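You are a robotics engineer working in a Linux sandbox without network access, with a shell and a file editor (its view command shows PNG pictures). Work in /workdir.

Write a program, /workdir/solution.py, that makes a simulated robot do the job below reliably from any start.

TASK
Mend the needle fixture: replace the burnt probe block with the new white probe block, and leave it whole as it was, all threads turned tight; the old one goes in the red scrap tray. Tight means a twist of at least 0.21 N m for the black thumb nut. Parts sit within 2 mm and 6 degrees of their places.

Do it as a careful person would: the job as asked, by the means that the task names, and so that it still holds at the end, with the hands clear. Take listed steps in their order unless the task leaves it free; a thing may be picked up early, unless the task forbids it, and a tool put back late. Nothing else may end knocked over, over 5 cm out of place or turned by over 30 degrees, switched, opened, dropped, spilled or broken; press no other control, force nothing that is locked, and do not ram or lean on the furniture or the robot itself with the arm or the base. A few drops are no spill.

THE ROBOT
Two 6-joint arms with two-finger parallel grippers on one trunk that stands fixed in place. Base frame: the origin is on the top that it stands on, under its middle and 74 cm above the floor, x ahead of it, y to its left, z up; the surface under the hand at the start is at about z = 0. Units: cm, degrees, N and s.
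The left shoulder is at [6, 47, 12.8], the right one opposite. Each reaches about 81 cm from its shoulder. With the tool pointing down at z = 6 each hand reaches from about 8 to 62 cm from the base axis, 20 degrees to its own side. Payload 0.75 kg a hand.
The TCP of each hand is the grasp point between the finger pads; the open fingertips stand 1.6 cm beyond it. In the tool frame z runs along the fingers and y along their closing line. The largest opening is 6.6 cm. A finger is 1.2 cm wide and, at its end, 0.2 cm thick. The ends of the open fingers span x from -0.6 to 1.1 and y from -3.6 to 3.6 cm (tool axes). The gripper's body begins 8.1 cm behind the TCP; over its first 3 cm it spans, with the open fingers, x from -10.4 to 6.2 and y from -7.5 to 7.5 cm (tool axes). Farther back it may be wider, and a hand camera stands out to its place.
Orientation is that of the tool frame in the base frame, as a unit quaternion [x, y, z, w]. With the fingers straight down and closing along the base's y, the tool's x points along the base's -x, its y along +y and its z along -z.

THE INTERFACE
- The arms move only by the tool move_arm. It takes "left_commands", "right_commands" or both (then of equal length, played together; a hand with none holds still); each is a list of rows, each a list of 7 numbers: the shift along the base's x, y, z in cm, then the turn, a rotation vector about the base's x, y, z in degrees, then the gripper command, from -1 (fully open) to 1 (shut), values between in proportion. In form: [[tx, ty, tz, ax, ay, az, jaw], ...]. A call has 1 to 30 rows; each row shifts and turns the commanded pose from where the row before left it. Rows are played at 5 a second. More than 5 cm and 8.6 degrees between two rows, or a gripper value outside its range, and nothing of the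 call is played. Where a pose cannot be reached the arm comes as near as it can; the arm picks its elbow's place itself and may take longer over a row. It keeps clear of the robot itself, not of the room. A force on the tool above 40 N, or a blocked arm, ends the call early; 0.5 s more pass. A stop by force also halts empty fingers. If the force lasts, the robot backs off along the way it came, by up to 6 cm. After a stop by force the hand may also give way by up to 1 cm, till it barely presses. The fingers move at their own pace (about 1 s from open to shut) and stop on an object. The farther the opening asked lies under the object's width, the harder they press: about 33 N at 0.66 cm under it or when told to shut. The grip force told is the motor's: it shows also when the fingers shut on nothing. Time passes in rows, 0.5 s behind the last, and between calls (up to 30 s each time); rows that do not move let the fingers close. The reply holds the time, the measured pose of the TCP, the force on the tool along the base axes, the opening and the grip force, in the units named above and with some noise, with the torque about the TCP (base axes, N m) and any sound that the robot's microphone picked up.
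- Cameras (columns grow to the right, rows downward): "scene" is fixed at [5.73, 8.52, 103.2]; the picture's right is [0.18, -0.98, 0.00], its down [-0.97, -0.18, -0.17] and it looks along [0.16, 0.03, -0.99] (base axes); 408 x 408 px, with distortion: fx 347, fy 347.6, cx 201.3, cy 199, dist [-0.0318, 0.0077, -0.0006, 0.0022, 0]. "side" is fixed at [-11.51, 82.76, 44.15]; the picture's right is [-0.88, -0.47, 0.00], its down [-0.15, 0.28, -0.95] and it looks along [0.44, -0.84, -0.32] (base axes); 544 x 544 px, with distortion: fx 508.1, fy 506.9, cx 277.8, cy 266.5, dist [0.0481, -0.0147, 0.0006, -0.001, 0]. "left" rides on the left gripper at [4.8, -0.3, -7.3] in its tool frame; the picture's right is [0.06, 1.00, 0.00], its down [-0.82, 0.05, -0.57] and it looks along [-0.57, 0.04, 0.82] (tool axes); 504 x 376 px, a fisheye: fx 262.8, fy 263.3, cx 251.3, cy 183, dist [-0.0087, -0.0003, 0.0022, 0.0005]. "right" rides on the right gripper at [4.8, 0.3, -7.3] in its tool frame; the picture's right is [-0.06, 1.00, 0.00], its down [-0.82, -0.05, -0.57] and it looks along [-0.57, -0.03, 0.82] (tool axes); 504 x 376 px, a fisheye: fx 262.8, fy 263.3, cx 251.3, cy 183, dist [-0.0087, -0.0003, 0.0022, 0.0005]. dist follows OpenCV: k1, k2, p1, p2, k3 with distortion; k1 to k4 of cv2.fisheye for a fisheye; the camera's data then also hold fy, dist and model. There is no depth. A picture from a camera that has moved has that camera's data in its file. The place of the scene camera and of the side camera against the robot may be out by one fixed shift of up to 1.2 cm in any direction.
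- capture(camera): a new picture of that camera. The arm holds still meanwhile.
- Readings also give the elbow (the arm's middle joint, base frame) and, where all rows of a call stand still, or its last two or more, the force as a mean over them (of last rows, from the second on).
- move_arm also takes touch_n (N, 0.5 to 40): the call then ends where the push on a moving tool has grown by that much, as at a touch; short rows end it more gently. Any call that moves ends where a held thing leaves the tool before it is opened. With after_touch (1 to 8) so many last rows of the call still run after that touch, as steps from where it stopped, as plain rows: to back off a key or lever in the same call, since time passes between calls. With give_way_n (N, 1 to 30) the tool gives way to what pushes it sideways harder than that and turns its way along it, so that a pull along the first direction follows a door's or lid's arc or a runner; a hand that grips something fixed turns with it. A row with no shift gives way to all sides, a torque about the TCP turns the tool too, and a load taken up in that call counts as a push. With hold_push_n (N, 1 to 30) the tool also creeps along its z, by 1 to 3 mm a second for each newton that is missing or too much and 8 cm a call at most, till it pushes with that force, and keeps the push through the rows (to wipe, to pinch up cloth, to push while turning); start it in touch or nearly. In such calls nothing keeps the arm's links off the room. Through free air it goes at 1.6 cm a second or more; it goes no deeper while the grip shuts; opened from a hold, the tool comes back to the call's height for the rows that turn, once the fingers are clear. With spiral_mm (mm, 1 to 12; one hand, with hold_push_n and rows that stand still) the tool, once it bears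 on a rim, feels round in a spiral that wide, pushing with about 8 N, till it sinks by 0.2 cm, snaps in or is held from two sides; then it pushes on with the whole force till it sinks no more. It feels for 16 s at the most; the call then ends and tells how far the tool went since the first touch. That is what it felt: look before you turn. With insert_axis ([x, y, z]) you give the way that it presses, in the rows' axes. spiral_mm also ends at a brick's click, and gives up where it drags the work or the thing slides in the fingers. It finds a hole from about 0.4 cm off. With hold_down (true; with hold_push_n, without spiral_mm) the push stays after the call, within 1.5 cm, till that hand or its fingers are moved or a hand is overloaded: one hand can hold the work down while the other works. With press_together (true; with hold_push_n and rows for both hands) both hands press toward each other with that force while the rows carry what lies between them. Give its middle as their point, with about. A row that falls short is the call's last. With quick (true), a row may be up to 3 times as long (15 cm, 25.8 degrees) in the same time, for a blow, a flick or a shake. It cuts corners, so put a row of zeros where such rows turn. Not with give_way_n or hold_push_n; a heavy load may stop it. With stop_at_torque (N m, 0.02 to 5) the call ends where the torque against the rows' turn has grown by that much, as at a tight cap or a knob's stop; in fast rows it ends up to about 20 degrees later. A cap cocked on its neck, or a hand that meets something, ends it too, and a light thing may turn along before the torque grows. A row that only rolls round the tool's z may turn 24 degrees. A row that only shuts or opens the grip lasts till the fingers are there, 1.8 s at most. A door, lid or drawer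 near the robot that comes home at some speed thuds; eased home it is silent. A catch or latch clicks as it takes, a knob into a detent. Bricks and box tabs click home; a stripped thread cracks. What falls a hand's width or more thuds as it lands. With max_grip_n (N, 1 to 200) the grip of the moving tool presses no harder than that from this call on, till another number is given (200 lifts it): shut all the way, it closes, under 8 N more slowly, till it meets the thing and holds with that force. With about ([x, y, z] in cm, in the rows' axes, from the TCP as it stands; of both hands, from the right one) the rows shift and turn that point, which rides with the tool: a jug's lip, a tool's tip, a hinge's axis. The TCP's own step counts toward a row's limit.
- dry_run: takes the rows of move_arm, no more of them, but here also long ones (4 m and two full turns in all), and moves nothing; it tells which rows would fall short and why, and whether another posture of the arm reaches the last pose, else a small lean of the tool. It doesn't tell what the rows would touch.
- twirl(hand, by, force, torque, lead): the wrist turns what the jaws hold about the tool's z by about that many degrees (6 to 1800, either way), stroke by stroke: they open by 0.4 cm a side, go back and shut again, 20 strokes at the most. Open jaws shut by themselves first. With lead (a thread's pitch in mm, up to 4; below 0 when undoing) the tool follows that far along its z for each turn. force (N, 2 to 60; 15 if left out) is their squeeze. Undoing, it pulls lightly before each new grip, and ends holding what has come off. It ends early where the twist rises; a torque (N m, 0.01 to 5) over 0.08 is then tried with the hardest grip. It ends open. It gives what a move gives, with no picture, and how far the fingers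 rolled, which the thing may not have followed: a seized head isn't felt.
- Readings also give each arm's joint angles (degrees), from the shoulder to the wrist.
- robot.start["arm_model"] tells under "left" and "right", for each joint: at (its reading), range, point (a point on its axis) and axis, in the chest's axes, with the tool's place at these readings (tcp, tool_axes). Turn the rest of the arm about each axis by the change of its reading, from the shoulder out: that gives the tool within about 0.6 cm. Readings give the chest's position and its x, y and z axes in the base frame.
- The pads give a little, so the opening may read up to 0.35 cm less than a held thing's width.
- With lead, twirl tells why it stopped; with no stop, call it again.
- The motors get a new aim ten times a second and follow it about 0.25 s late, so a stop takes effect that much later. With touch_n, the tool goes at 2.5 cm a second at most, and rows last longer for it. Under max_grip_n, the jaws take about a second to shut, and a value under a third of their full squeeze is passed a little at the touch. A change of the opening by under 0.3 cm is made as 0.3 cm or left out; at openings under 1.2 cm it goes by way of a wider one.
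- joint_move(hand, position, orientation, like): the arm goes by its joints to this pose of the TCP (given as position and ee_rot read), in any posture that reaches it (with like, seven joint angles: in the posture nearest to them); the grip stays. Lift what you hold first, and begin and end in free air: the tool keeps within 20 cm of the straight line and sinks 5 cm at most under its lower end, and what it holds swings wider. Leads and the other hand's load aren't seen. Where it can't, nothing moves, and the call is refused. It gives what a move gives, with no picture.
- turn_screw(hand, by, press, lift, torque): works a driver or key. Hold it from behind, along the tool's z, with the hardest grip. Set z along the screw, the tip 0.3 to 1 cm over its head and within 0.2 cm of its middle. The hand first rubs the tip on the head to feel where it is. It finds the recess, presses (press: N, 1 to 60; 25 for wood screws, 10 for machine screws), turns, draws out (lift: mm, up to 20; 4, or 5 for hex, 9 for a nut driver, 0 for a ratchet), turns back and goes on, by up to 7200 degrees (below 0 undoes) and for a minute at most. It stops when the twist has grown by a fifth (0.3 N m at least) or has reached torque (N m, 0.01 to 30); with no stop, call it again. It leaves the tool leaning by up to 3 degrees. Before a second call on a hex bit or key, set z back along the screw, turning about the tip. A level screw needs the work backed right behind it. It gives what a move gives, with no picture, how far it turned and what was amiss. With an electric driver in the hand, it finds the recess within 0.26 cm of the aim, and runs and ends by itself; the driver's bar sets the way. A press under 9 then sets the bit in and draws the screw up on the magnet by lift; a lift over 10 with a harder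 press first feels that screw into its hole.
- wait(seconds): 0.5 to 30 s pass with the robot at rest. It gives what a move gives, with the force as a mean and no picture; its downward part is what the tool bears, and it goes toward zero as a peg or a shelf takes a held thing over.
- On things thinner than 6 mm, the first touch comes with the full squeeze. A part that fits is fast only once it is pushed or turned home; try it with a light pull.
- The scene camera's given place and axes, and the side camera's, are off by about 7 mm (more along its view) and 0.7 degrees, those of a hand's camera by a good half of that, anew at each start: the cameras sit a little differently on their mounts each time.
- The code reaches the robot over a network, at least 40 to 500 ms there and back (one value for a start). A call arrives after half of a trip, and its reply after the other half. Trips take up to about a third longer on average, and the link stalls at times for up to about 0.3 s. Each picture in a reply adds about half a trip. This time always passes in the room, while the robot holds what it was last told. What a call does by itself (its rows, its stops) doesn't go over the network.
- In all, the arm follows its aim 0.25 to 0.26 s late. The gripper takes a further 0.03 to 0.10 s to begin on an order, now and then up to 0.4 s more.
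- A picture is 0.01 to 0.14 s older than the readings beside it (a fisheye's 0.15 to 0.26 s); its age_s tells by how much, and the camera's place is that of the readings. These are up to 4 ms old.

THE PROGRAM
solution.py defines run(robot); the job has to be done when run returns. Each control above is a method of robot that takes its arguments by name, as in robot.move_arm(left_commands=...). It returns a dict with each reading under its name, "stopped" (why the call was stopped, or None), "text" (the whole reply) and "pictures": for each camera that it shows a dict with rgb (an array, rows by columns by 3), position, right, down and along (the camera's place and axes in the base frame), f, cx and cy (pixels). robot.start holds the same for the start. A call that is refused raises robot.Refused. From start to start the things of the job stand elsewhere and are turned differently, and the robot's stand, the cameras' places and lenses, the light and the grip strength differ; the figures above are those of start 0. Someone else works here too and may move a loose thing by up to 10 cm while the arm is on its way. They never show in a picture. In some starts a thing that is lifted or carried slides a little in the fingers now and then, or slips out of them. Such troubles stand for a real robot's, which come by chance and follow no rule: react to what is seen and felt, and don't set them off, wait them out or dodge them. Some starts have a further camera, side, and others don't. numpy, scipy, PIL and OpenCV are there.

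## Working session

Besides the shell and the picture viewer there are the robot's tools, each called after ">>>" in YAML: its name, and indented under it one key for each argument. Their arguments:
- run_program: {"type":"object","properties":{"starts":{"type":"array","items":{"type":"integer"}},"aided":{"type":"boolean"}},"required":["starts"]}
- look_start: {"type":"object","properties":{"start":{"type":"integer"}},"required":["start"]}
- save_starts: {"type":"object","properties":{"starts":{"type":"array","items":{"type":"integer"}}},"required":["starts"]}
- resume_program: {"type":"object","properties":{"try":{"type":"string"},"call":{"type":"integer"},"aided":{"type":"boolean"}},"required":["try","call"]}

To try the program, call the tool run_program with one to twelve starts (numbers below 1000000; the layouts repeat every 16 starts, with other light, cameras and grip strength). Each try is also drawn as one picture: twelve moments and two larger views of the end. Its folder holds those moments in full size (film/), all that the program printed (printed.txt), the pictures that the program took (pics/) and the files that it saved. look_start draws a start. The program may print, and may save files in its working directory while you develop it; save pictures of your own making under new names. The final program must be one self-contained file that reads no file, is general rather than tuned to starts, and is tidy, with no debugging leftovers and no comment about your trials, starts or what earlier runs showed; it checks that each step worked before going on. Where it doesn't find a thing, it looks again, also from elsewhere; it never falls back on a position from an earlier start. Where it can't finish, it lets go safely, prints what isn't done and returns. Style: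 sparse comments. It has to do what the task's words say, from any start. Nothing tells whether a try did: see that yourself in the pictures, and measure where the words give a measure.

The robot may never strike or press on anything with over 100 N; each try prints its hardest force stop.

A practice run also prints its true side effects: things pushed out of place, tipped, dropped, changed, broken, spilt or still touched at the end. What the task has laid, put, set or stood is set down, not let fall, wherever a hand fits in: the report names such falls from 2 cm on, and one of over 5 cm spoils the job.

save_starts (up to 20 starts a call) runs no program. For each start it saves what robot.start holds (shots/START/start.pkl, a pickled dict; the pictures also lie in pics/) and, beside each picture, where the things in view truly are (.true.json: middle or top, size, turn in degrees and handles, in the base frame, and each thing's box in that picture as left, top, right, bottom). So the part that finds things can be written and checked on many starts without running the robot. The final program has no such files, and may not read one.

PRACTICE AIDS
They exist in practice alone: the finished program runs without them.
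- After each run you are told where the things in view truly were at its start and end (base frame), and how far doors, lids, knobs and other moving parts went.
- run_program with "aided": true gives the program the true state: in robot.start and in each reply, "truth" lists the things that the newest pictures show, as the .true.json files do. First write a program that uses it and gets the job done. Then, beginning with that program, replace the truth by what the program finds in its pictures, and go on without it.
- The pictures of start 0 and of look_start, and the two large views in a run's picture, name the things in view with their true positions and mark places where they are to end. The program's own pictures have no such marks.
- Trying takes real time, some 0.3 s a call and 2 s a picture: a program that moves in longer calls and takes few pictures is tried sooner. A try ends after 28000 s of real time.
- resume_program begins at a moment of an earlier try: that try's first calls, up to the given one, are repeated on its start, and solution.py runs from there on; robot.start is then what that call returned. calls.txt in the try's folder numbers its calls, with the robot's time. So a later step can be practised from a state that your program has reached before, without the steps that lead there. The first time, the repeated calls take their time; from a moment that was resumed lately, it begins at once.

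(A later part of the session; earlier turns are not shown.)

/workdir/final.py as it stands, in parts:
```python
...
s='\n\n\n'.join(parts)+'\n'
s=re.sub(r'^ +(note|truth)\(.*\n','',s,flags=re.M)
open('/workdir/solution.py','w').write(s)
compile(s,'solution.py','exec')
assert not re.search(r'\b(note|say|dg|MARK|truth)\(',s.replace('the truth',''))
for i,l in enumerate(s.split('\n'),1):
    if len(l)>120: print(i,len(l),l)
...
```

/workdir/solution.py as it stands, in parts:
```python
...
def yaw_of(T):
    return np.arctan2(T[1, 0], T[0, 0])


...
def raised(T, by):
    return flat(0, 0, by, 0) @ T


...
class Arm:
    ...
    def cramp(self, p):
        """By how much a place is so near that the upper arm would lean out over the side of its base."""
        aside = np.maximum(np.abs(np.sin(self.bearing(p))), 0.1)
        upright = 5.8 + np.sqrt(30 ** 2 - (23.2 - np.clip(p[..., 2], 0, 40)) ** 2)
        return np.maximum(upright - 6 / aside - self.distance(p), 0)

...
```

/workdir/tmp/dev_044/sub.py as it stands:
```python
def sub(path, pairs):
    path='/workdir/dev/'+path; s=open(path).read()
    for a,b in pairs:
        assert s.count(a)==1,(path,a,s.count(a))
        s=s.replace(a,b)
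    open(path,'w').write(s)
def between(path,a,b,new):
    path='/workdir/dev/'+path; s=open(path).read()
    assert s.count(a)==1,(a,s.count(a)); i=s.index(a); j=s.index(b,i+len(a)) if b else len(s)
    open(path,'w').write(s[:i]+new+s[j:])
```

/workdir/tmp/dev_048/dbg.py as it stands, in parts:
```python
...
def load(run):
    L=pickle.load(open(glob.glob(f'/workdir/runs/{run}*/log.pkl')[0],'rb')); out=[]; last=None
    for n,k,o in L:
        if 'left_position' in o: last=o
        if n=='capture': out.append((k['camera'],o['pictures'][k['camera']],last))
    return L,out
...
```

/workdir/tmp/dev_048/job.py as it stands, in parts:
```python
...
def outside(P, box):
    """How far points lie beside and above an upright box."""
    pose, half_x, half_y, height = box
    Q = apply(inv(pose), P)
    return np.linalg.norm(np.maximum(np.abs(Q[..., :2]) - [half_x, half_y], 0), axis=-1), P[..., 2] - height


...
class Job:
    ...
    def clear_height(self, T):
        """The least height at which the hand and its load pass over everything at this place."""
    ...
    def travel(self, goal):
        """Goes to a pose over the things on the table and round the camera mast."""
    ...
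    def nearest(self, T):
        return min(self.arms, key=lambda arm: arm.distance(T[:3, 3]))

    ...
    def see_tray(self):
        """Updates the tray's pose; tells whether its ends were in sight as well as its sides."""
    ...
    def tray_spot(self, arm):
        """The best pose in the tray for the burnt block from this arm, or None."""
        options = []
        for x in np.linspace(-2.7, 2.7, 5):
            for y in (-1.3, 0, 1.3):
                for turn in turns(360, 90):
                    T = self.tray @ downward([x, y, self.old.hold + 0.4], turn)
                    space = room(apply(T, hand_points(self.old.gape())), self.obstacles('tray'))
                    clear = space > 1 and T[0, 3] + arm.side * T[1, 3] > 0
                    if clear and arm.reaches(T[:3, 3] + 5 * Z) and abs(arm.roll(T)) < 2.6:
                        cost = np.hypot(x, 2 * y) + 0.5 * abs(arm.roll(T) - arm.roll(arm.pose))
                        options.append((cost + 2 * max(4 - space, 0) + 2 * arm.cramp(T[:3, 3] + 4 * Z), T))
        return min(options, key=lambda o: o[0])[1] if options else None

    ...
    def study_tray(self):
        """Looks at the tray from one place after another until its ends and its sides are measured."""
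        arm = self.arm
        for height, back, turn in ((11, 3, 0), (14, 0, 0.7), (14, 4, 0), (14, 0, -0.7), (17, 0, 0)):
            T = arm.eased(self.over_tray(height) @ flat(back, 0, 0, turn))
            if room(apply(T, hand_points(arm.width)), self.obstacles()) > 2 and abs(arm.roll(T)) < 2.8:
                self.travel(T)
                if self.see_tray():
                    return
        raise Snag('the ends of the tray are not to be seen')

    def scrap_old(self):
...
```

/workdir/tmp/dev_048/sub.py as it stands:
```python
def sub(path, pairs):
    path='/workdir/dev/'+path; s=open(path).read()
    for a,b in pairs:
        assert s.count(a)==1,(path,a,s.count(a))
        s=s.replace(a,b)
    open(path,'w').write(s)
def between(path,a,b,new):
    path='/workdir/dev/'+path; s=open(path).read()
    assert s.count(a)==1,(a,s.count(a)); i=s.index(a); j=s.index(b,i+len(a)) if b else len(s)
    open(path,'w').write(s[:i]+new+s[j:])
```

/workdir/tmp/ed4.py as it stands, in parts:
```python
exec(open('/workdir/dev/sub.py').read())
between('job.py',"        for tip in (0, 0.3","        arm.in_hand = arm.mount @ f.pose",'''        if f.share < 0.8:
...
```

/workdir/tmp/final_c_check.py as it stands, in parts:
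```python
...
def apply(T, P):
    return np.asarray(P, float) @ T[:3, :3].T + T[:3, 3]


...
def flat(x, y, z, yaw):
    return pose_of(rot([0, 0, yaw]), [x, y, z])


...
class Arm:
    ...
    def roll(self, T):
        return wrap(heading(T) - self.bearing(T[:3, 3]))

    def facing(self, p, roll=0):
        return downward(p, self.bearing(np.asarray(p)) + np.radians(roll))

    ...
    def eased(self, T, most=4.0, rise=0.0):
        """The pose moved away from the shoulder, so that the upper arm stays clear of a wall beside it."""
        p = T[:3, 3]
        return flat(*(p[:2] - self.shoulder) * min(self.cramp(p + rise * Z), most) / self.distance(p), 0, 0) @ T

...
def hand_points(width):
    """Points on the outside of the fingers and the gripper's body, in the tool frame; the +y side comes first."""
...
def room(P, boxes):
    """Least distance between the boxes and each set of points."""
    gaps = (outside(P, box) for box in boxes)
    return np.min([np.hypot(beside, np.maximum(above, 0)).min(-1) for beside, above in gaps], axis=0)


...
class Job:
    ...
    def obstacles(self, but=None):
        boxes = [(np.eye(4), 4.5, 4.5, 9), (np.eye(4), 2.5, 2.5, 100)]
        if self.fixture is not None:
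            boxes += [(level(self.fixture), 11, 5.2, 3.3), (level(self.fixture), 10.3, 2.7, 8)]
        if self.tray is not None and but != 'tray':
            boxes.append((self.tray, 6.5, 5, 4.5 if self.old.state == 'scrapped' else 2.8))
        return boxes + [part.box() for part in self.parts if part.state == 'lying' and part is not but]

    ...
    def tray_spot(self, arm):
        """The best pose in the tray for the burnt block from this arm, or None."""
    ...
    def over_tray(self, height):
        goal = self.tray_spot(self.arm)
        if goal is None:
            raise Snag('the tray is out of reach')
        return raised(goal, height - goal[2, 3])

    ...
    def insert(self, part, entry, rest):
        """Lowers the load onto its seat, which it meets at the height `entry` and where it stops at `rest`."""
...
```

```bash
cd /workdir; cat > tmp/tr1.py <<'E'
import sys,pickle,importlib
sys.path.insert(0,'/workdir/tmp')
S=importlib.import_module(sys.argv[1] if len(sys.argv)>1 else 'final_c_check')
import numpy as np
np.set_printoptions(precision=2,suppress=True,linewidth=160)
st=pickle.load(open('shots/3/start.pkl','rb'))
class L: start=st; last=st
job=S.Job(L)
arm=job.arms[1]; job.arm=arm
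job.fixture=S.flat(30.1,7.6,0,np.radians(-97))
st['right_width']=2.5
for dx,dy,da in [(0,0,0),(0,1,0),(0,-1,0),(-1,0,0),(1,0,0),(0,1.5,0),(-1,1,0),(0,0,5),(0,0,-5)]:
  for roll0 in (0,1.2,-1.2,2.3,-2.3):
    job.tray=S.flat(3+dx,-12.2+dy,0,np.radians(-2+da))
    type(arm).pose=property(lambda s:s.facing([17,-15,8],np.degrees(roll0)))
    sp=job.tray_spot(arm)
    if sp is None: print(dx,dy,da,roll0,'none');continue
    out=[]
    for height, back, turn in ((11, 3, 0), (14, 0, 0.7), (14, 4, 0), (14, 0, -0.7), (17, 0, 0)):
        T = arm.eased(job.over_tray(height) @ S.flat(back, 0, 0, turn))
        out.append((round(float(S.room(S.apply(T, S.hand_points(arm.width)), job.obstacles())),1), round(float(arm.roll(T)),1)))
    print(dx,dy,da,roll0,sp[:2,3],round(arm.roll(sp),2),out)
E
python3 tmp/tr1.py
```

```text
0 0 0 0 [  2.95 -13.5 ] 1.44 [(3.4, 1.5), (0.0, 0.7), (3.4, 1.6), (1.5, 2.1), (3.3, 1.4)]
0 0 0 1.2 [  2.95 -13.5 ] 1.44 [(3.4, 1.5), (0.0, 0.7), (3.4, 1.6), (1.5, 2.1), (3.3, 1.4)]
0 0 0 -1.2 [  3.  -12.2] -1.69 [(2.0, -1.8), (0.9, -2.4), (2.0, -1.8), (0.6, -1.0), (2.0, -1.7)]
0 0 0 2.3 [  3.  -12.2] 1.45 [(2.1, 1.5), (0.0, 0.7), (2.1, 1.6), (0.8, 2.1), (2.0, 1.4)]
0 0 0 -2.3 [  2.95 -13.5 ] -1.7 [(3.3, -1.8), (1.6, -2.4), (3.3, -1.8), (1.5, -1.0), (3.3, -1.7)]
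0 1 0 0 [  2.95 -12.5 ] 1.45 [(2.4, 1.5), (0.0, 0.7), (2.4, 1.6), (0.8, 2.1), (2.3, 1.4)]
0 1 0 1.2 [  2.95 -12.5 ] 1.45 [(2.4, 1.5), (0.0, 0.7), (2.4, 1.6), (0.8, 2.1), (2.3, 1.4)]
0 1 0 -1.2 [  2.95 -12.5 ] -1.69 [(2.3, -1.8), (0.9, -2.4), (2.3, -1.8), (0.7, -1.0), (2.3, -1.7)]
0 1 0 2.3 [  2.95 -12.5 ] 1.45 [(2.4, 1.5), (0.0, 0.7), (2.4, 1.6), (0.8, 2.1), (2.3, 1.4)]
0 1 0 -2.3 [  2.95 -12.5 ] -1.69 [(2.3, -1.8), (0.9, -2.4), (2.3, -1.8), (0.7, -1.0), (2.3, -1.7)]
0 -1 0 0 [  3.  -13.2] 1.45 [(3.1, 1.5), (0.0, 0.7), (3.0, 1.6), (1.2, 2.1), (3.0, 1.4)]
0 -1 0 1.2 [  3.  -13.2] 1.45 [(3.1, 1.5), (0.0, 0.7), (3.0, 1.6), (1.2, 2.1), (3.0, 1.4)]
0 -1 0 -1.2 [  3.  -13.2] -1.69 [(3.0, -1.8), (1.3, -2.4), (3.0, -1.8), (1.2, -1.0), (3.0, -1.7)]
0 -1 0 2.3 [  3.  -13.2] 1.45 [(3.1, 1.5), (0.0, 0.7), (3.0, 1.6), (1.2, 2.1), (3.0, 1.4)]
0 -1 0 -2.3 [  3.  -13.2] -1.69 [(3.0, -1.8), (1.3, -2.4), (3.0, -1.8), (1.2, -1.0), (3.0, -1.7)]
-1 0 0 0 [  1.95 -13.5 ] 1.42 [(3.4, 1.5), (0.0, 0.7), (3.4, 1.5), (1.3, 2.1), (3.4, 1.4)]
-1 0 0 1.2 [  1.95 -13.5 ] 1.42 [(3.4, 1.5), (0.0, 0.7), (3.4, 1.5), (1.3, 2.1), (3.4, 1.4)]
-1 0 0 -1.2 [  2.  -12.2] -1.72 [(2.0, -1.8), (0.0, -2.4), (2.1, -1.8), (0.1, -1.0), (2.1, -1.7)]
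-1 0 0 2.3 [  2.  -12.2] 1.42 [(2.1, 1.5), (0.0, 0.7), (2.1, 1.5), (0.0, 2.1), (2.1, 1.4)]
-1 0 0 -2.3 [  1.95 -13.5 ] -1.73 [(3.3, -1.8), (1.3, -2.4), (3.4, -1.8), (1.4, -1.0), (3.4, -1.7)]
1 0 0 0 [  3.95 -13.5 ] 1.47 [(3.3, 1.6), (0.0, 0.8), (3.3, 1.6), (2.1, 2.2), (3.3, 1.5)]
1 0 0 1.2 [  3.95 -13.5 ] 1.47 [(3.3, 1.6), (0.0, 0.8), (3.3, 1.6), (2.1, 2.2), (3.3, 1.5)]
1 0 0 -1.2 [  4.  -12.2] -1.66 [(2.0, -1.7), (1.9, -2.4), (2.0, -1.8), (1.6, -1.0), (2.0, -1.7)]
1 0 0 2.3 [  4.  -12.2] 1.48 [(2.0, 1.6), (0.0, 0.8), (2.0, 1.6), (1.8, 2.2), (2.0, 1.5)]
1 0 0 -2.3 [  3.95 -13.5 ] -1.67 [(3.3, -1.8), (2.3, -2.4), (3.3, -1.8), (2.1, -1.0), (3.3, -1.7)]
0 1.5 0 0 [  2.95 -12.  ] 1.45 [(1.9, 1.5), (0.0, 0.7), (1.9, 1.6), (0.7, 2.1), (1.8, 1.4)]
0 1.5 0 1.2 [  2.95 -12.  ] 1.45 [(1.9, 1.5), (0.0, 0.7), (1.9, 1.6), (0.7, 2.1), (1.8, 1.4)]
0 1.5 0 -1.2 [  2.95 -12.  ] -1.69 [(1.8, -1.8), (0.9, -2.4), (1.8, -1.8), (0.5, -1.0), (1.9, -1.7)]
0 1.5 0 2.3 [  2.95 -12.  ] 1.45 [(1.9, 1.5), (0.0, 0.7), (1.9, 1.6), (0.7, 2.1), (1.8, 1.4)]
0 1.5 0 -2.3 [  2.95 -12.  ] -1.69 [(1.8, -1.8), (0.9, -2.4), (1.8, -1.8), (0.5, -1.0), (1.9, -1.7)]
-1 1 0 0 [  1.95 -12.5 ] 1.42 [(2.4, 1.5), (0.0, 0.7), (2.4, 1.5), (0.3, 2.1), (2.4, 1.4)]
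-1 1 0 1.2 [  1.95 -12.5 ] 1.42 [(2.4, 1.5), (0.0, 0.7), (2.4, 1.5), (0.3, 2.1), (2.4, 1.4)]
-1 1 0 -1.2 [  1.95 -12.5 ] -1.72 [(2.3, -1.8), (0.3, -2.4), (2.4, -1.8), (0.4, -1.0), (2.4, -1.7)]
-1 1 0 2.3 [  1.95 -12.5 ] 1.42 [(2.4, 1.5), (0.0, 0.7), (2.4, 1.5), (0.3, 2.1), (2.4, 1.4)]
-1 1 0 -2.3 [  1.95 -12.5 ] -1.72 [(2.3, -1.8), (0.3, -2.4), (2.4, -1.8), (0.4, -1.0), (2.4, -1.7)]
0 0 5 0 [  3.  -12.2] 1.54 [(2.4, 1.6), (0.0, 0.8), (2.3, 1.7), (0.0, 2.2), (2.3, 1.5)]
0 0 5 1.2 [  3.  -12.2] 1.54 [(2.4, 1.6), (0.0, 0.8), (2.3, 1.7), (0.0, 2.2), (2.3, 1.5)]
0 0 5 -1.2 [  3.  -12.2] -1.6 [(2.3, -1.7), (0.1, -2.3), (2.3, -1.7), (0.1, -0.9), (2.3, -1.6)]
0 0 5 2.3 [  3.  -12.2] 1.54 [(2.4, 1.6), (0.0, 0.8), (2.3, 1.7), (0.0, 2.2), (2.3, 1.5)]
0 0 5 -2.3 [  3.  -12.2] -1.6 [(2.3, -1.7), (0.1, -2.3), (2.3, -1.7), (0.1, -0.9), (2.3, -1.6)]
0 0 -5 0 [  3.  -12.2] 1.36 [(1.6, 1.4), (0.0, 0.7), (1.5, 1.5), (1.6, 2.1), (1.5, 1.4)]
0 0 -5 1.2 [  3.  -12.2] 1.36 [(1.6, 1.4), (0.0, 0.7), (1.5, 1.5), (1.6, 2.1), (1.5, 1.4)]
0 0 -5 -1.2 [  3.  -12.2] -1.78 [(1.6, -1.9), (1.7, -2.5), (1.5, -1.9), (1.4, -1.1), (1.5, -1.8)]
0 0 -5 2.3 [  3.  -12.2] 1.36 [(1.6, 1.4), (0.0, 0.7), (1.5, 1.5), (1.6, 2.1), (1.5, 1.4)]
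0 0 -5 -2.3 [  3.  -12.2] -1.78 [(1.6, -1.9), (1.7, -2.5), (1.5, -1.9), (1.4, -1.1), (1.5, -1.8)]
```

```bash
cd /workdir; sed -n 1,48p dev/job.py; sed -n 243,385p dev/job.py; sed -n 446,735p dev/job.py
```

```text
TRAVEL = 0.75
# twists as read, which takes in up to 0.09 N m of the wrist's friction
TIGHT, FIRM = 0.32, 0.36
MAST_BERTH = 16
WORKPLACE, NEAREST, FARTHEST = np.array([22, 0]), -4, 44


class Stuck(Exception):
    """The job can't be finished."""


class Part:
    """A part that is 'seated' in the fixture, 'held', 'lying' about, 'lost' or 'scrapped'."""

    def __init__(self, name, shape, pattern, tint, seat, size, hold, across):
        """`size` is half its length, half its width and its height; it is gripped `hold` above its foot."""
        self.name, self.shape, self.pattern, self.tint, self.seat = name, shape, pattern, tint, seat
        self.size, self.hold, self.across = np.array(size), hold, across
        self.round = size[0] == size[1]
        self.state, self.pose, self.home = 'seated', None, None
        self.turn = self.aside = 0.0
        self.measured = self.fallen = False

    def gripped(self, turn, aside):
        """The part as gripped another way: with the hand turned or, for the plate, aside on one of its rails."""
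        other = copy.copy(self)
        other.turn, other.aside = turn, aside
        return other

    def hand_pose(self, rise=0.0):
        return downward([0, self.aside, self.hold + rise], self.turn)

    def endwise(self):
        return not self.round and abs(np.sin(self.turn)) > 0.5

    def width(self):
        """The opening that the fingers read when they grip it."""
        return RAIL_WIDTH if self.aside else self.across + 2 * (self.size[0] - self.size[1]) * self.endwise()

    def gape(self):
        return min(OPENING, self.width() + (1.2 if self.round or self.aside else 1.5))

    def box(self):
        return level(self.pose), *self.size[:2], self.pose[2, 3] + self.size @ np.abs(self.pose[2, :3])

    def outline(self):
        return np.array([[x, y, 0] for x in np.linspace(-1, 1, int(self.size[0]) + 1) for y in (-1, 1)]) * self.size

    def fixture_patterns(self):
        return {'seated': [SHUT_PATTERN], 'lost': [OPEN_PATTERN, SHUT_PATTERN]}.get(self.plate.state, [OPEN_PATTERN])

    def occluders(self, sight):
        arm = sight.arm
        return [(arm.held.shape, inv(arm.mount) @ arm.in_hand)] if arm.held else []

    def alike(self, T):
        """The fixture looks much the same turned half round; this picks the way it is known to stand."""
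        return min((T, T @ flat(0, 0, 0, np.pi)), key=lambda T: abs(wrap(yaw_of(T) - yaw_of(self.fixture))))

    def see_fixture(self, sight):
        arm, shut = sight.arm, self.plate.state in ('seated', 'lost')
        known, others = arm.cov is not None, self.occluders(sight)
        sigma = [0.7, 0.7, 0.1, 0.004, 0.004, 0.05] if known else [2, 2, 2, 0.08, 0.08, 0.1]

        def guesses():
            hand = flat(*arm.pose[:2, 3], 0, 0)
            for play in (0, 0.08, -0.08) if known else ():
                yield hand @ flat(0, 0, 0, play) @ inv(hand) @ self.fixture
            for pattern in self.fixture_patterns():
                for T, _ in search(sight.view, sight.eye, pattern, self.fixture[:2, 3], 13, sight.mask, 2):
                    yield self.alike(T)

        fits = []
        for guess in guesses():
            T = inv(sight.eye) @ guess
            shape = fixture_shape(shut, self.plate.state == 'lost')
            f = locate(sight.view, shape, T, sigma, sight.mask, others, 22 if known else 30)
            if shut and self.loosened:
                f = fit(sight.view, fixture_shape(shut, True), T, sigma, sight.mask, others, (5, 3, 2, 2), start=f.pose)
            if f.share > 0.65 and f.count > (40 if known else 80):
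                fits.append(f)
                if f.share > 0.8:
                    break
            note('SEE POOR', f.count, f.share)
        if fits:
            f = max(fits, key=lambda f: f.count * f.share)
            arm.learn(f.pose, arm.hand in self.undisturbed)
            self.undisturbed.add(arm.hand)
            self.fixture = sight.eye @ f.pose
            note('see', f.count, f.share, self.fixture, f.spread[:3])
        return bool(fits)

    def look_at_fixture(self):
        sight = Sight(self.arm)
        if self.arm.held:
            self.see_held(sight)
        if not self.see_fixture(sight):
            raise Snag('the fixture is not in sight')
        return sight

    def see_held(self, sight):
        """Measures how the load sits in the fingers."""
        arm, part = sight.arm, sight.arm.held
        guess, pivot = inv(arm.mount) @ arm.in_hand, part.hand_pose(-1)[:3, 3]
        axes = [1, 0, 2, 4, 3, 5] if part.endwise() else range(6)
        sigma = np.take([0.4, 0.2, 0.4, 0.001, 0.06 if part is self.plate else 0.001, 0.004], axes)
        f = locate(sight.view, part.shape, guess, sigma, sight.mask, reach=16, pivot=pivot)
        if f.share < 0.8:
            sigma = np.take([0.6, 0.1, 0.6, 0.01, 0.2, 0.01], axes)
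            slants = [np.take([0, 0, 0, 0, a, 0], axes) for a in (0, 0.3, -0.3)]
            fits = [locate(sight.view, part.shape, guess @ nudge(d, pivot), sigma, sight.mask, reach=24, pivot=pivot)
                    for d in slants]
            tipped = max(fits, key=lambda f: f.count * f.share)
            note('tipped', f.share, tipped.share)
            f = tipped if tipped.share > f.share + 0.1 and tipped.count > f.count else f
        note('held', f.count, f.share, dg(gap(inv(arm.mount @ f.pose), part.hand_pose())))
        if f.share < 0.5 or lean(arm.mount @ f.pose) > 20 or abs(apply(arm.mount @ f.pose, pivot)[1]) > 0.25:
            raise Snag(f'the {part.name} has shifted in the fingers')
        arm.in_hand = arm.mount @ f.pose

    def see_seated(self, sight, part, rises, least=0.55):
        """Where a part sits against its seat on the fixture, or None where it isn't seen there."""
        seat = inv(sight.eye) @ self.fixture @ part.seat
        sigma = [0.12, 0.12, 1.5, 0.002, 0.002, 0.002] if part.round else [0.15, 0.15, 1.5, 0.02, 0.02, 0.02]
        starts = [seat @ flat(0, 0, z, 0) for z in rises]
        fits = [fit(sight.view, part.shape, seat, sigma, sight.mask, reaches=(6, 4, 3, 2, 2), start=T) for T in starts]
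        if max(f.share for f in fits) < 0.7:
            sigma[:3] = 0.4, 0.4, 0.15
            fits += [locate(sight.view, part.shape, T, sigma, sight.mask, reach=14) for T in starts]
        f = max(fits, key=lambda f: f.count * f.share)
        note('seated', f.count, f.share, dg(gap(inv(seat) @ f.pose, np.eye(4))))
        return (inv(seat) @ f.pose)[:3, 3] if f.share > least and f.count > 20 else None

    def fit_small(self, sight, part):
        """A nut or a block that stands on the table."""
        view, eye = sight.view, sight.eye
        found = search(view, eye, part.pattern, part.pose[:2, 3], 14, sight.mask, 4)
        found.sort(key=lambda c: 0.01 * np.linalg.norm(c[0][:2, 3] - part.pose[:2, 3]) - c[1])
        sigma = [1.5, 1.5, 0.4, 0.025, 0.025, 0.01 if part.round else 0.3]
        for T in [part.pose] * part.measured + [T for T, _ in found]:
            if self.taken(T, part):
                continue
            fits = []
            for turn in [0] if part.round or T is part.pose else turns(180, 22.5):
                guess = flat(*T[:2, 3], 0, yaw_of(part.pose) + turn)
                fits.append(locate(view, part.shape, inv(eye) @ guess, sigma, sight.mask, reach=16))
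                if fits[-1].share > 0.9:
                    break
            f = max(fits, key=lambda f: f.share * f.count)
            note('small', part.name, f.count, f.share, eye @ f.pose)
            if f.share > 0.7 and f.count > 30 and part.has_its_colour(view, f.pose):
                return f
        return None

    def fit_loose_plate(self, sight):
        """The plate on the table or, after a slip, slanting on top of other things."""
        view, eye, plate = sight.view, sight.eye, self.plate
        slants = [(0, 0), (0, 0.14), (0, -0.14), (0, 0.3), (0, -0.3), (0.35, 0), (-0.35, 0)]

        def guesses():
            if plate.measured:
                yield plate.pose
            for rise in (0, 3, 5.5, 1.5, 7):
                pattern = PLATE_HEIGHT + rise, *plate.pattern[1:]
                for T, _ in search(view, eye, pattern, plate.pose[:2, 3], 14, sight.mask, 2):
                    T = flat(*T[:2, 3], rise, yaw_of(plate.pose) + wrap(2 * (yaw_of(T) - yaw_of(plate.pose))) / 2)
                    for slant in slants if rise else slants[:1]:
                        yield T @ nudge(np.array([0, 0, 0, *slant, 0]), PLATE_HEIGHT * Z)

        best = None
        for T in guesses():
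            sigma = [1.5, 1.5, 1, 0.2, 0.15, 0.3] if perched(T) else [1.5, 1.5, 0.4, 0.025, 0.025, 0.3]
            f = locate(view, plate.shape, inv(eye) @ T, sigma, sight.mask, reach=16, pivot=PLATE_HEIGHT * Z)
            least = best.share if best else 0.82 if perched(eye @ f.pose) else 0.7
            # a plate on its back fits as one that is sunk into the table
            if f.count > 60 and f.share > least and (eye @ f.pose)[2, 3] > -0.8:
                best = f
                note('plate', f.count, f.share, eye @ f.pose)
                if f.share > 0.85:
                    break
        return best

    def see_loose(self, sight, part):
        """Looks for a part round where it was last known, and updates its pose."""
        f = self.fit_loose_plate(sight) if part is self.plate else self.fit_small(sight, part)
        if f:
            part.pose, part.state, part.measured = sight.eye @ f.pose, 'lying', True
            if part is not self.plate or not perched(part.pose):
                part.pose = raised(level(part.pose), part.pose[2, 3])
        return bool(f)

    def free_spot(self, part, arms):
        """A pose on the bare table for the part, where these arms have room to grip it."""
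        here = self.arm.pose @ self.arm.in_hand
        spots = np.array([[x, y, 0] for x in np.arange(4, 40, 1.0) for y in np.arange(-38, 38, 1.0)])
        spots = spots[np.all([arm.reaches(spots + 12 * Z) & (arm.distance(spots) > 24) for arm in arms], 0)]
        boxes, best = self.obstacles(), (np.inf, None)
        cost = 0.1 * np.linalg.norm(spots[:, :2] - here[:2, 3], axis=1)
        cost += np.maximum(spots[:, 0] - self.fixture[0, 3] + 3, 0)
        cost += np.maximum(MAST_BERTH - np.linalg.norm(spots, axis=1), 0) + 2 * self.arm.cramp(spots + 11 * Z)
        if len(arms) == 1:
            cost += 10 * np.all([arm.distance(spots) < 60 for arm in self.arms], 0)
        hand = apply(part.hand_pose(), hand_points(part.gape() + 0.6))
        for turn in np.radians(np.arange(-90, 91, 15)):
            yaw = yaw_of(here) + turn
            foot = placed(part.outline(), spots, yaw)
            wide = placed(part.outline() * (1 + 2.5 / part.size) * [1, 1, 0], spots, yaw)
            space = np.minimum(room(foot, boxes), room(placed(hand, spots, yaw), boxes) + 0.5)
            roll = np.abs(wrap(yaw + part.turn - self.arm.bearing(spots)))
            total = cost + abs(turn) + 3 * np.maximum(4.5 - space, 0) ** 2 + 25 * (1 - self.table.at(wide).mean(1))
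            total[(space < 1) | (roll > 2.4)] = np.inf
            if total.min() < best[0]:
                best = total.min(), flat(*spots[total.argmin()], yaw)
        if best[1] is None:
            raise Stuck(f'there is no room on the table for the {part.name}')
        note('spot', part.name, best[0], best[1])
        return best[1]

    def grasp(self, arm, part):
        """The best grip for taking a part off the table, with the hand's opening and pose; None if out of reach."""
        if not arm.reaches(part.pose[:3, 3] + 7 * Z):
            return None
        p = part.pose[:3, 3]
        toward = -arm.shoulder @ (p[:2] - arm.shoulder) / arm.distance(p) ** 2
        if np.linalg.norm(arm.shoulder + np.clip(toward, 0, 1) * (p[:2] - arm.shoulder)) < 8:
            return None
        if part is self.plate:
            grips = [(part.turn + turn, aside) for turn in turns(360, 180) for aside in (0, RAIL_Y, -RAIL_Y)]
        elif part.round:
            grips = [(heading(arm.pose) - yaw_of(part.pose) + turn, 0) for turn in turns(360, 30)]
        else:
            grips = [(part.turn + turn, 0) for turn in turns(360, 90)]
        options, boxes = [], self.obstacles(part)
        for turn, aside in grips:
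            trial = part.gripped(turn, aside)
            T, gape = part.pose @ trial.hand_pose(), trial.gape()
            sides = np.minimum(room(apply(T, hand_points(gape)).reshape(2, -1, 3), boxes), 1.2)
            play = (gape - trial.width()) / 2 - 0.35
            T = T @ flat(0, np.clip((sides[0] - sides[1]) / 2, -play, play), 0, 0)
            space = room(apply(T, hand_points(gape)), boxes)
            cost = abs(arm.roll(T) - arm.roll(arm.pose)) + 2 * max(2 - space, 0) + 20 * max(0.4 - space, 0)
            cost += 6 * trial.endwise() + 20 * (part is self.plate and turn != part.turn)
            cost += 4 * bool(aside) + 2 * (aside != part.aside)
            cost += 12 * sum(np.linalg.norm(gap(T, B) * [1, 1, 0, 0, 0, 2]) < 0.9 for B in arm.barred)
            if abs(arm.roll(T)) < 2.85:
                options.append((cost, turn, aside, min(OPENING, gape + 0.7 * (space > 1 and not aside)), T))
        return min(options, key=lambda o: o[0])[1:]

    def close_on(self, part):
        arm = self.arm
        arm.grip(0, max_grip_n=30)
        if part.fallen and arm.width > part.width() + 0.35:
            # a block that is cocked in its pocket rights itself as it comes up
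            start = arm.pose
            if arm.draw_up(start, 1.2, 13) and not arm.grips(part):
                arm.move(start, 0.45, False)
        if not arm.grips(part):
            raise Snag(f'the fingers missed the {part.name}')
        self.hold(part)

    def hold(self, part):
        if part.round:
            part.turn = 0.0
        self.arm.held, self.arm.in_hand = part, inv(part.hand_pose())
        part.state, part.fallen = 'held', False

    def pick(self, part):
        arm = self.arm
        stages = [(12.5 - part.hold, 2.5), (part.size[2] + 2.3 - part.hold, 0.35), (0, 0.25)]

        def aim():
            grasp = self.grasp(arm, part)
            if grasp is None:
                raise Snag(f'the {part.name} is out of reach')
            part.turn, part.aside, opening, goal = grasp
            return opening, arm.eased(goal @ flat(0, 0, -stages[stage][0], 0), 0 if stage else 4)

        stage = 0
        for _ in range(9):
            opening, goal = aim()
            if stage < 2 and abs(arm.width - opening) > 0.35:
                arm.grip(opening)
            if stage == 0 or np.hypot(*gap(goal, arm.pose)[:2]) > 1.5:
                self.travel(goal)
            if stage:
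                arm.settle(goal, 0.15, 0.15 if stage == 2 else 0.4, 1.5, 3)
            if not self.see_loose(Sight(arm), part):
                part.state = 'lost'
                raise Snag(f'the {part.name} is not where it was')
            e = gap(aim()[1], arm.pose)
            miss = np.hypot(*e[:2]) + (0 if part.round else 2 * abs(e[5]))
            if miss < stages[stage][1]:
                stage += 1
            elif miss > 0.8 and stage == 2:
                arm.move(raised(arm.pose, stages[1][0]), 0.7)
                stage = 1
            if stage == len(stages):
                break
        else:
            raise Snag(f'the hand did not come to rest at the {part.name}')
        self.close_on(part)
        if part is self.plate and perched(part.pose):
            bottom = part.box()[3] - PLATE_HEIGHT
            arm.move(raised(level(part.pose), bottom) @ inv(arm.in_hand), 0.4)
            self.lift_out(part, max(STUD_TOP + 1.8 - bottom, 0.9))
        else:
            arm.move(raised(arm.pose, 2), 0.7)
            self.see_held(Sight(arm))

    def bring_near(self, part, arm):
        """Has the other hand pass a part over by way of the table, where it is too far off for this one."""
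        if part.state == 'lost':
            self.find(part)
        if part.state == 'lying' and self.grasp(arm, part) is None:
            self.use(next(other for other in self.arms if other is not arm))
            self.pick(part)
        if part.state == 'held' and arm.held is not part:
            self.put(self.free_spot(part, self.arms))

    def take(self, part, arm):
        self.bring_near(part, arm)
        if part.state != 'held':
            self.use(arm)
            self.pick(part)
        for _ in range(3):
            if not (part.aside or part is self.new and (part.endwise() or lean(arm.in_hand) > 10)):
                return
            self.put(self.free_spot(part, [arm]))
            self.pick(part)
        raise Snag(f'the {part.name} is not gripped squarely')

    def sink(self, goal, rest, wiggle=0.0):
        """Lowers the load in light steps, circling a little where it stalls; tells how far above `rest` it stays."""
        arm = self.arm
        above, stalls, step = arm.pose[2, 3] - goal[2, 3], 0, 0.75
        while stalls < 4:
            depth = max(above - (0.45 if stalls else step), rest - 0.4)
            path = arm.line(raised(goal, depth), 0.3)
            if stalls and wiggle:
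                end, r = path[-1], wiggle * stalls
                path += [flat(r * np.cos(a), r * np.sin(a), 0, 0) @ end for a in turns(450, 45)] + [end, end]
            arm.follow(path, False)
            was, above = above, arm.pose[2, 3] - goal[2, 3]
            note('sink', stalls, depth, dg(gap(arm.pose, goal)), arm.force)
            if above < rest + 0.22 and depth < rest - 0.2:
                break
            stalls, step = (stalls + 1, 0.75) if above > (was + depth) / 2 - 0.03 else (0, 1.0)
        return above - rest

    def let_go(self, state):
        arm, part = self.arm, self.arm.held
        part.pose, part.state, part.measured = level(arm.pose @ arm.in_hand), state, True
        arm.held, start = None, arm.pose
        arm.grip(part.gape())
        # a finger that brushes the part can catch on it
        for aside, pull in ((0, 9), (0.3, 9), (-0.3, 9), (0, 20)):
            if arm.draw_up(start @ flat(0, aside, 0, 0), part.size[2] + 3.2 - part.hold, pull):
                return
        raise Snag(f'the fingers do not come clear of the {part.name}')

    def put(self, spot):
        arm, part = self.arm, self.arm.held
        self.travel(raised(spot, 2.5) @ inv(arm.in_hand))
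        self.see_held(Sight(arm))
        arm.settle(raised(spot, 1) @ inv(arm.in_hand), 0.4, 0.5, 1.5, 2)
        if self.sink(spot @ inv(arm.in_hand), 0.15) > 0.65:
            self.table.block(spot[:2, 3], 5)
            raise Snag(f'something is in the way of the {part.name}')
        self.let_go('lying')
        if not self.see_loose(Sight(arm), part):
            part.state = 'lost'
            raise Snag(f'the {part.name} is not where it was put')

    def lay_down(self):
        """Sets the load down by touch alone."""
        part = self.arm.held
        goal = self.free_spot(part, [self.arm]) @ part.hand_pose()
        self.travel(raised(goal, 4))
        self.sink(goal, 0)
        self.let_go('lost')

    # The steps of the job

    def over_seat(self, part, rise, roll=None):
        """Brings the hand over a part's seat and looks at the fixture."""
        arm = self.arm
        if roll is None:
            part.turn = min(turns(360, 180), key=lambda turn: abs(arm.roll(self.fixture @ downward([0, 0, 0], turn))))
        for z in (13.5, part.seat[2, 3] + part.hold + rise):
            p = apply(self.fixture, [part.seat[0, 3], 0, z])
            self.travel(downward(p, yaw_of(self.fixture) + part.turn) if roll is None else arm.facing(p, roll))
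            if z == 13.5 and not self.see_fixture(Sight(arm)):
                self.study_fixture()
                raise Snag('the fixture was not in sight')
        return self.look_at_fixture()

    def centre_on(self, nut, offset):
        arm = self.arm
        goal = downward(apply(self.fixture @ nut.seat, offset + nut.hold * Z), heading(arm.pose))
        arm.settle(goal, 0.12, 0.25, 0.9, 3)
        arm.relax()
        note('centre', dg(gap(arm.pose, goal)), np.degrees(arm.slack))

    def see_nut(self, nut, about=None):
        rises = (0, 0.4, 0.8) if about is None else (about, about - 0.25, about + 0.25)
        offset = self.see_seated(self.look_at_fixture(), nut, rises)
        if offset is None:
            raise Snag('the nut is not to be seen on its stud')
        return offset

    def turn_nut(self, nut, to, force=25, **options):
        self.undisturbed.clear()
        self.loosened, nut.fallen = True, False
        stopped = self.arm.stroke(to, 0, max_grip_n=force, **options)
        note('turned', stopped, self.arm.force, self.arm.twist, self.arm.width, np.degrees(self.arm.joints[5]))
        if not self.arm.grips(nut):
            raise Snag('the fingers missed the nut')
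        return stopped

    def wind_back(self, nut, to):
        """Lets the nut go and turns the hand back, high enough to pass over the needles."""
        arm = self.arm
        arm.move(downward(arm.pose[:3, 3] + 1.1 * Z, heading(arm.pose)), 0.6, width=nut.gape())
        arm.stroke(to)

    def unscrew(self, nut):
        if nut.state == 'seated':
            arm = self.use(self.nearest(self.fixture @ nut.seat))
            arm.grip(nut.gape())
            self.over_seat(nut, 2.6, -ROLL)
            offset, free = self.see_nut(nut), 0
            if nut.home is None:
                nut.home = min(offset[2], 0.1)
            for _ in range(16):
                self.centre_on(nut, offset)
                if nut.fallen:
                    self.close_on(nut)
                    break
                self.turn_nut(nut, ROLL)
                free += ramp(offset[2] - nut.home, TRAVEL - 0.3, TRAVEL - 0.05)
                if free > 1.8:
                    break
                self.wind_back(nut, -ROLL)
                offset = self.see_nut(nut, offset[2] + 0.1)
            else:
                raise Snag('the nut does not come undone')
            self.lift_out(nut, 1.8)
        self.set_aside(nut)

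    def lift_out(self, part, by):
        arm = self.arm
        self.hold(part)
        self.undisturbed.clear()
        if not arm.draw_up(arm.pose, by, 13):
            arm.held, part.state = None, 'seated'
            raise Snag(f'the {part.name} is still fast')
        self.see_held(Sight(arm))

    def set_aside(self, part):
        if part.state == 'held':
            self.put(self.free_spot(part, [self.arm]))

    def take_out(self, part, by):
        arm = self.use(self.nearest(self.fixture))
        arm.grip(OPENING if part.fallen else part.gape())
        self.over_seat(part, 2.2)
        for rise in (1.2, 0):
            arm.settle(self.fixture @ part.seat @ part.hand_pose(rise), 0.1, 0.2, 1, 4)
            if rise:
                self.look_at_fixture()
        self.close_on(part)
        self.lift_out(part, by)

    def remove_plate(self):
        plate = self.plate
        if plate.state == 'seated':
            self.take_out(plate, 5.4)
        elif plate.state == 'lying' and perched(plate.pose):
            self.take(plate, self.nearest(self.fixture))
        self.set_aside(plate)
```

```bash
cd /workdir; sed -n 826,1010p dev/job.py; cat dev/tail.py; cat dev/head.py
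```

```text
    def insert(self, part, entry, rest):
        """Lowers the load onto its seat, which it meets at the height `entry` and where it stops at `rest`."""
        arm = self.arm
        for _ in range(4):
            self.line_up(part, entry + 0.35, 0.1)
            self.undisturbed.clear()
            left = self.sink(self.seat_goal(part, 0), rest, 0.14)
            truth(arm)
            if left < 0.3:
                return
            arm.move(self.seat_goal(part, entry + 0.8), 0.7)
        raise Snag(f'the {part.name} does not go onto its seat')

    def check_seated(self, part):
        offset = self.see_seated(self.look_at_fixture(), part, (0, 0.5, 1.0))
        if offset is None or offset[2] > 0.22:
            raise Snag(f'the {part.name} does not sit home')

    def sits_home(self, part):
        self.use(self.nearest(self.fixture)).grip(part.gape())
        offset = self.see_seated(self.over_seat(part, 4), part, (0, 0.5, 1.0), 0.8)
        return offset is not None and offset[2] < 0.15

    def fit_new(self):
        part = self.new
        if part.state == 'seated':
            if self.sits_home(part):
                return
            self.take_out(part, 2.7)
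        self.take(part, self.nearest(self.fixture))
        self.travel(self.seat_goal(part, 5))
        self.look_at_fixture()
        if lean(self.arm.in_hand) > 10:
            raise Snag('the white block hangs askew in the fingers')
        self.line_up(part, 3.2, 0.3)
        self.insert(part, BASE_TOP - POCKET_FLOOR, 0)
        self.let_go('seated')
        self.check_seated(part)

    def fit_plate(self):
        part = self.plate
        if part.state == 'seated':
            if self.sits_home(part):
                return
            self.take_out(part, 5.4)
        self.take(part, self.nearest(self.fixture))
        # the plate hides the fixture once it is over it
        self.travel(self.fixture @ flat(0, -7.5, 0, 0) @ inv(self.fixture) @ self.seat_goal(part, 5.2))
        self.look_at_fixture()
        self.travel(self.seat_goal(part, 5.2))
        self.insert(part, STUD_TOP - BASE_TOP, 0)
        self.let_go('seated')
        self.check_seated(part)

    def tighten(self, nut, near):
        """One clockwise stroke, in small steps from where the twist rises; tells the greatest twist read."""
        arm, peak = self.arm, 0
        force = 200 if near else 25
        while arm.wrist > 8 - ROLL and self.turn_nut(nut, -ROLL, force, step=10 if near else 23, stop_at_torque=0.12):
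            for k in range(9):
                if arm.width < nut.width() - 0.22:
                    return 0
                if arm.wrist < -ROLL or (k > 2 and peak < 0.15):
                    break
                self.turn_nut(nut, arm.wrist - 5, 200, step=2.5)
                peak = max(peak, arm.twist)
                if peak > FIRM:
                    break
            if peak > 0.15:
                break
        return peak

    def screw_on(self, nut):
        arm = self.nearest(self.fixture @ nut.seat)
        if nut.state == 'seated':
            self.use(arm).grip(nut.gape())
            self.over_seat(nut, 2.6, ROLL)
        else:
            self.take(nut, arm)
            self.travel(arm.facing(apply(self.fixture @ nut.seat, [0, 0, nut.hold + 4]), ROLL))
            self.look_at_fixture()
            self.insert(nut, STUD_TOP - NUT_SEAT, TRAVEL)
            arm.held, nut.state = None, 'seated'
            if np.hypot(*arm.in_hand[:2, 3]) < 0.25 and lean(arm.in_hand) < 3:
                self.turn_nut(nut, -ROLL)
            self.wind_back(nut, ROLL)
        offset = self.see_nut(nut)
        for _ in range(14):
            self.centre_on(nut, offset)
            peak = self.tighten(nut, offset[2] < 0.2)
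            truth(arm)
            self.wind_back(nut, ROLL)
            offset = self.see_nut(nut, max(offset[2] - 0.1, 0))
            if peak > TIGHT and offset[2] > 0.28:
                self.unscrew(nut)
                raise Snag('the nut seized before it was down')
            if peak > TIGHT:
                print(f'nut tightened to {peak:.2f} N m as read')
                return
        raise Snag('the nut does not come tight')

    def fetch_new(self):
        self.bring_near(self.new, self.nearest(self.fixture))

    def steps(self):
        return ([('find the fixture and the tray', self.survey), ('find the white block', self.fetch_new)]
                + [('undo a nut', self.unscrew, nut) for nut in self.nuts]
                + [('lift the plate off', self.remove_plate), ('scrap the burnt block', self.scrap_old),
                   ('fit the white block', self.fit_new), ('put the plate back', self.fit_plate)]
                + [('tighten a nut', self.screw_on, nut) for nut in self.nuts])

    # When something goes wrong

    def come_clear(self):
        """Raises the hand from the work and makes sure of its load."""
        arm = self.arm
        if arm is None:
            return
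        part = arm.held
        if part and not arm.grips(part):
            arm.held, part.state, part.pose = None, 'lost', level(arm.pose @ arm.in_hand)
            self.undisturbed.clear()
        if not arm.held and arm.jaw > 0.9:
            arm.grip(max(arm.width + 1.2, 4))
        arm.move(downward([*arm.pose[:2, 3], max(arm.pose[2, 3], 12)], heading(arm.pose)), 1.0)
        if arm.held:
            try:
                self.see_held(Sight(arm))
            except Snag:
                self.lay_down()

    def recover(self):
        self.come_clear()
        for part in self.parts:
            if part.state == 'lost' and part.pose is not None:
                self.find(part)

    def attempt(self, step, *args):
        for tries in range(6):
            try:
                if tries:
                    self.recover()
                step(*args)
                return True
            except (Snag, self.link.Refused) as snag:
                print(snag)
                note('SNAG', snag)
                truth(self.arm or self.arms[0])
            except Stuck as stuck:
                print(stuck)
                break
        return False

    def withdraw(self):
        for _ in range(4):
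            try:
                self.come_clear()
                if self.arm and self.arm.held:
                    self.lay_down()
                self.park()
                return True
            except (Snag, Stuck, self.link.Refused) as snag:
                print(snag)
        return False
class Link:
    """The robot with its latest readings."""

    def __init__(self, robot):
        self.robot, self.Refused = robot, robot.Refused
        self.start = self.last = robot.start

    def move_arm(self, **arguments):
        self.last = self.robot.move_arm(**arguments)
        return self.last

    def capture(self, camera):
        return self.robot.capture(camera=camera)


def run(robot):
    job = Job(Link(robot))
    steps = job.steps()
    while steps and job.attempt(*steps[0][1:]):
        steps.pop(0)
    left = [step[0] for step in steps]
    if not job.withdraw():
        left.append('take the hands clear')
    print('Not done: ' + ', '.join(left) if left else 'The fixture is mended.')
"""Replaces the burnt probe block of the needle fixture with the new white one.

The scene camera finds the things roughly. The hand cameras then fit edge models to the fixture, to the loose parts
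and to the load in the fingers, which also shows how far the arms' readings lie from the truth. Every step is checked
by sight or touch and is taken up again when it fails. Lengths are in cm; the fixture's frame lies on the table under
the middle of its plate, with x along the row of blocks.
"""
import copy

import cv2
import numpy as np
from scipy.spatial.transform import Rotation as Rot
```

```bash
cd /workdir; cp -r dev tmp/dev_050; python3 - <<'E'
exec(open('/workdir/dev/sub.py').read())
sub('job.py',[
("""            T = arm.eased(self.over_tray(height) @ flat(back, 0, 0, turn))
            if room(apply(T, hand_points(arm.width)), self.obstacles()) > 2 and abs(arm.roll(T)) < 2.8:
                self.travel(T)
                if self.see_tray():
""","""            T = arm.eased(self.over_tray(height) @ flat(back, 0, 0, turn))
            while room(apply(T, hand_points(arm.width)), self.obstacles()[:2]) < 3:
                T[:2, 3] *= 1.03
            if abs(arm.roll(T)) < 2.8:
                self.travel(raised(T, max(self.clear_height(T) - T[2, 3], 0)))
                if self.see_tray():
"""),
("cost + 2 * max(4 - space, 0) + 2 * arm.cramp(T[:3, 3] + 4 * Z)","cost + 3 * max(4 - space, 0) + 2 * arm.cramp(T[:3, 3] + 4 * Z)"),
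])
E
python3 final.py; cp solution.py tmp/final_d.py
cat > tmp/tr2.py <<'E'
import sys,pickle,importlib
sys.path.insert(0,'/workdir/tmp')
S=importlib.import_module(sys.argv[1])
import numpy as np
np.set_printoptions(precision=2,suppress=True,linewidth=200)
st=pickle.load(open('shots/3/start.pkl','rb'))
class L: start=st; last=st
job=S.Job(L)
job.fixture=S.flat(35,7.6,0,np.radians(-97))
st['right_width']=st['left_width']=2.5
type(job.arms[0]).pose=property(lambda s:s.facing([17,-15,8],0))
rng=np.random.default_rng(0)
bad=0;n=0
rows=[]
while n<400:
    r=rng.uniform(10,22); a=rng.uniform(-1.75,1.75)
    job.tray=S.flat(r*np.cos(a),r*np.sin(a),0,rng.uniform(-np.pi,np.pi))
    if S.outside(np.zeros(3),(job.tray,6.5,5,0))[0]<5.5: continue
    n+=1
    arm=job.arm=job.nearest(job.tray)
    sp=job.tray_spot(arm)
    if sp is None:
        print('none',job.tray[:2,3],np.degrees(S.yaw_of(job.tray)).round(),S.outside(np.zeros(3),(job.tray,6.5,5,0))[0].round(1)); bad+=1;continue
    rows.append(S.room(S.apply(sp,S.hand_points(4)),job.obstacles()[:2]))
print(bad,n,np.percentile(rows,[0,5,10,25,50]))
E
python3 tmp/tr2.py final_d
```

```text
1861 lines
0 400 [1.04 2.83 3.13 3.84 4.31]
```

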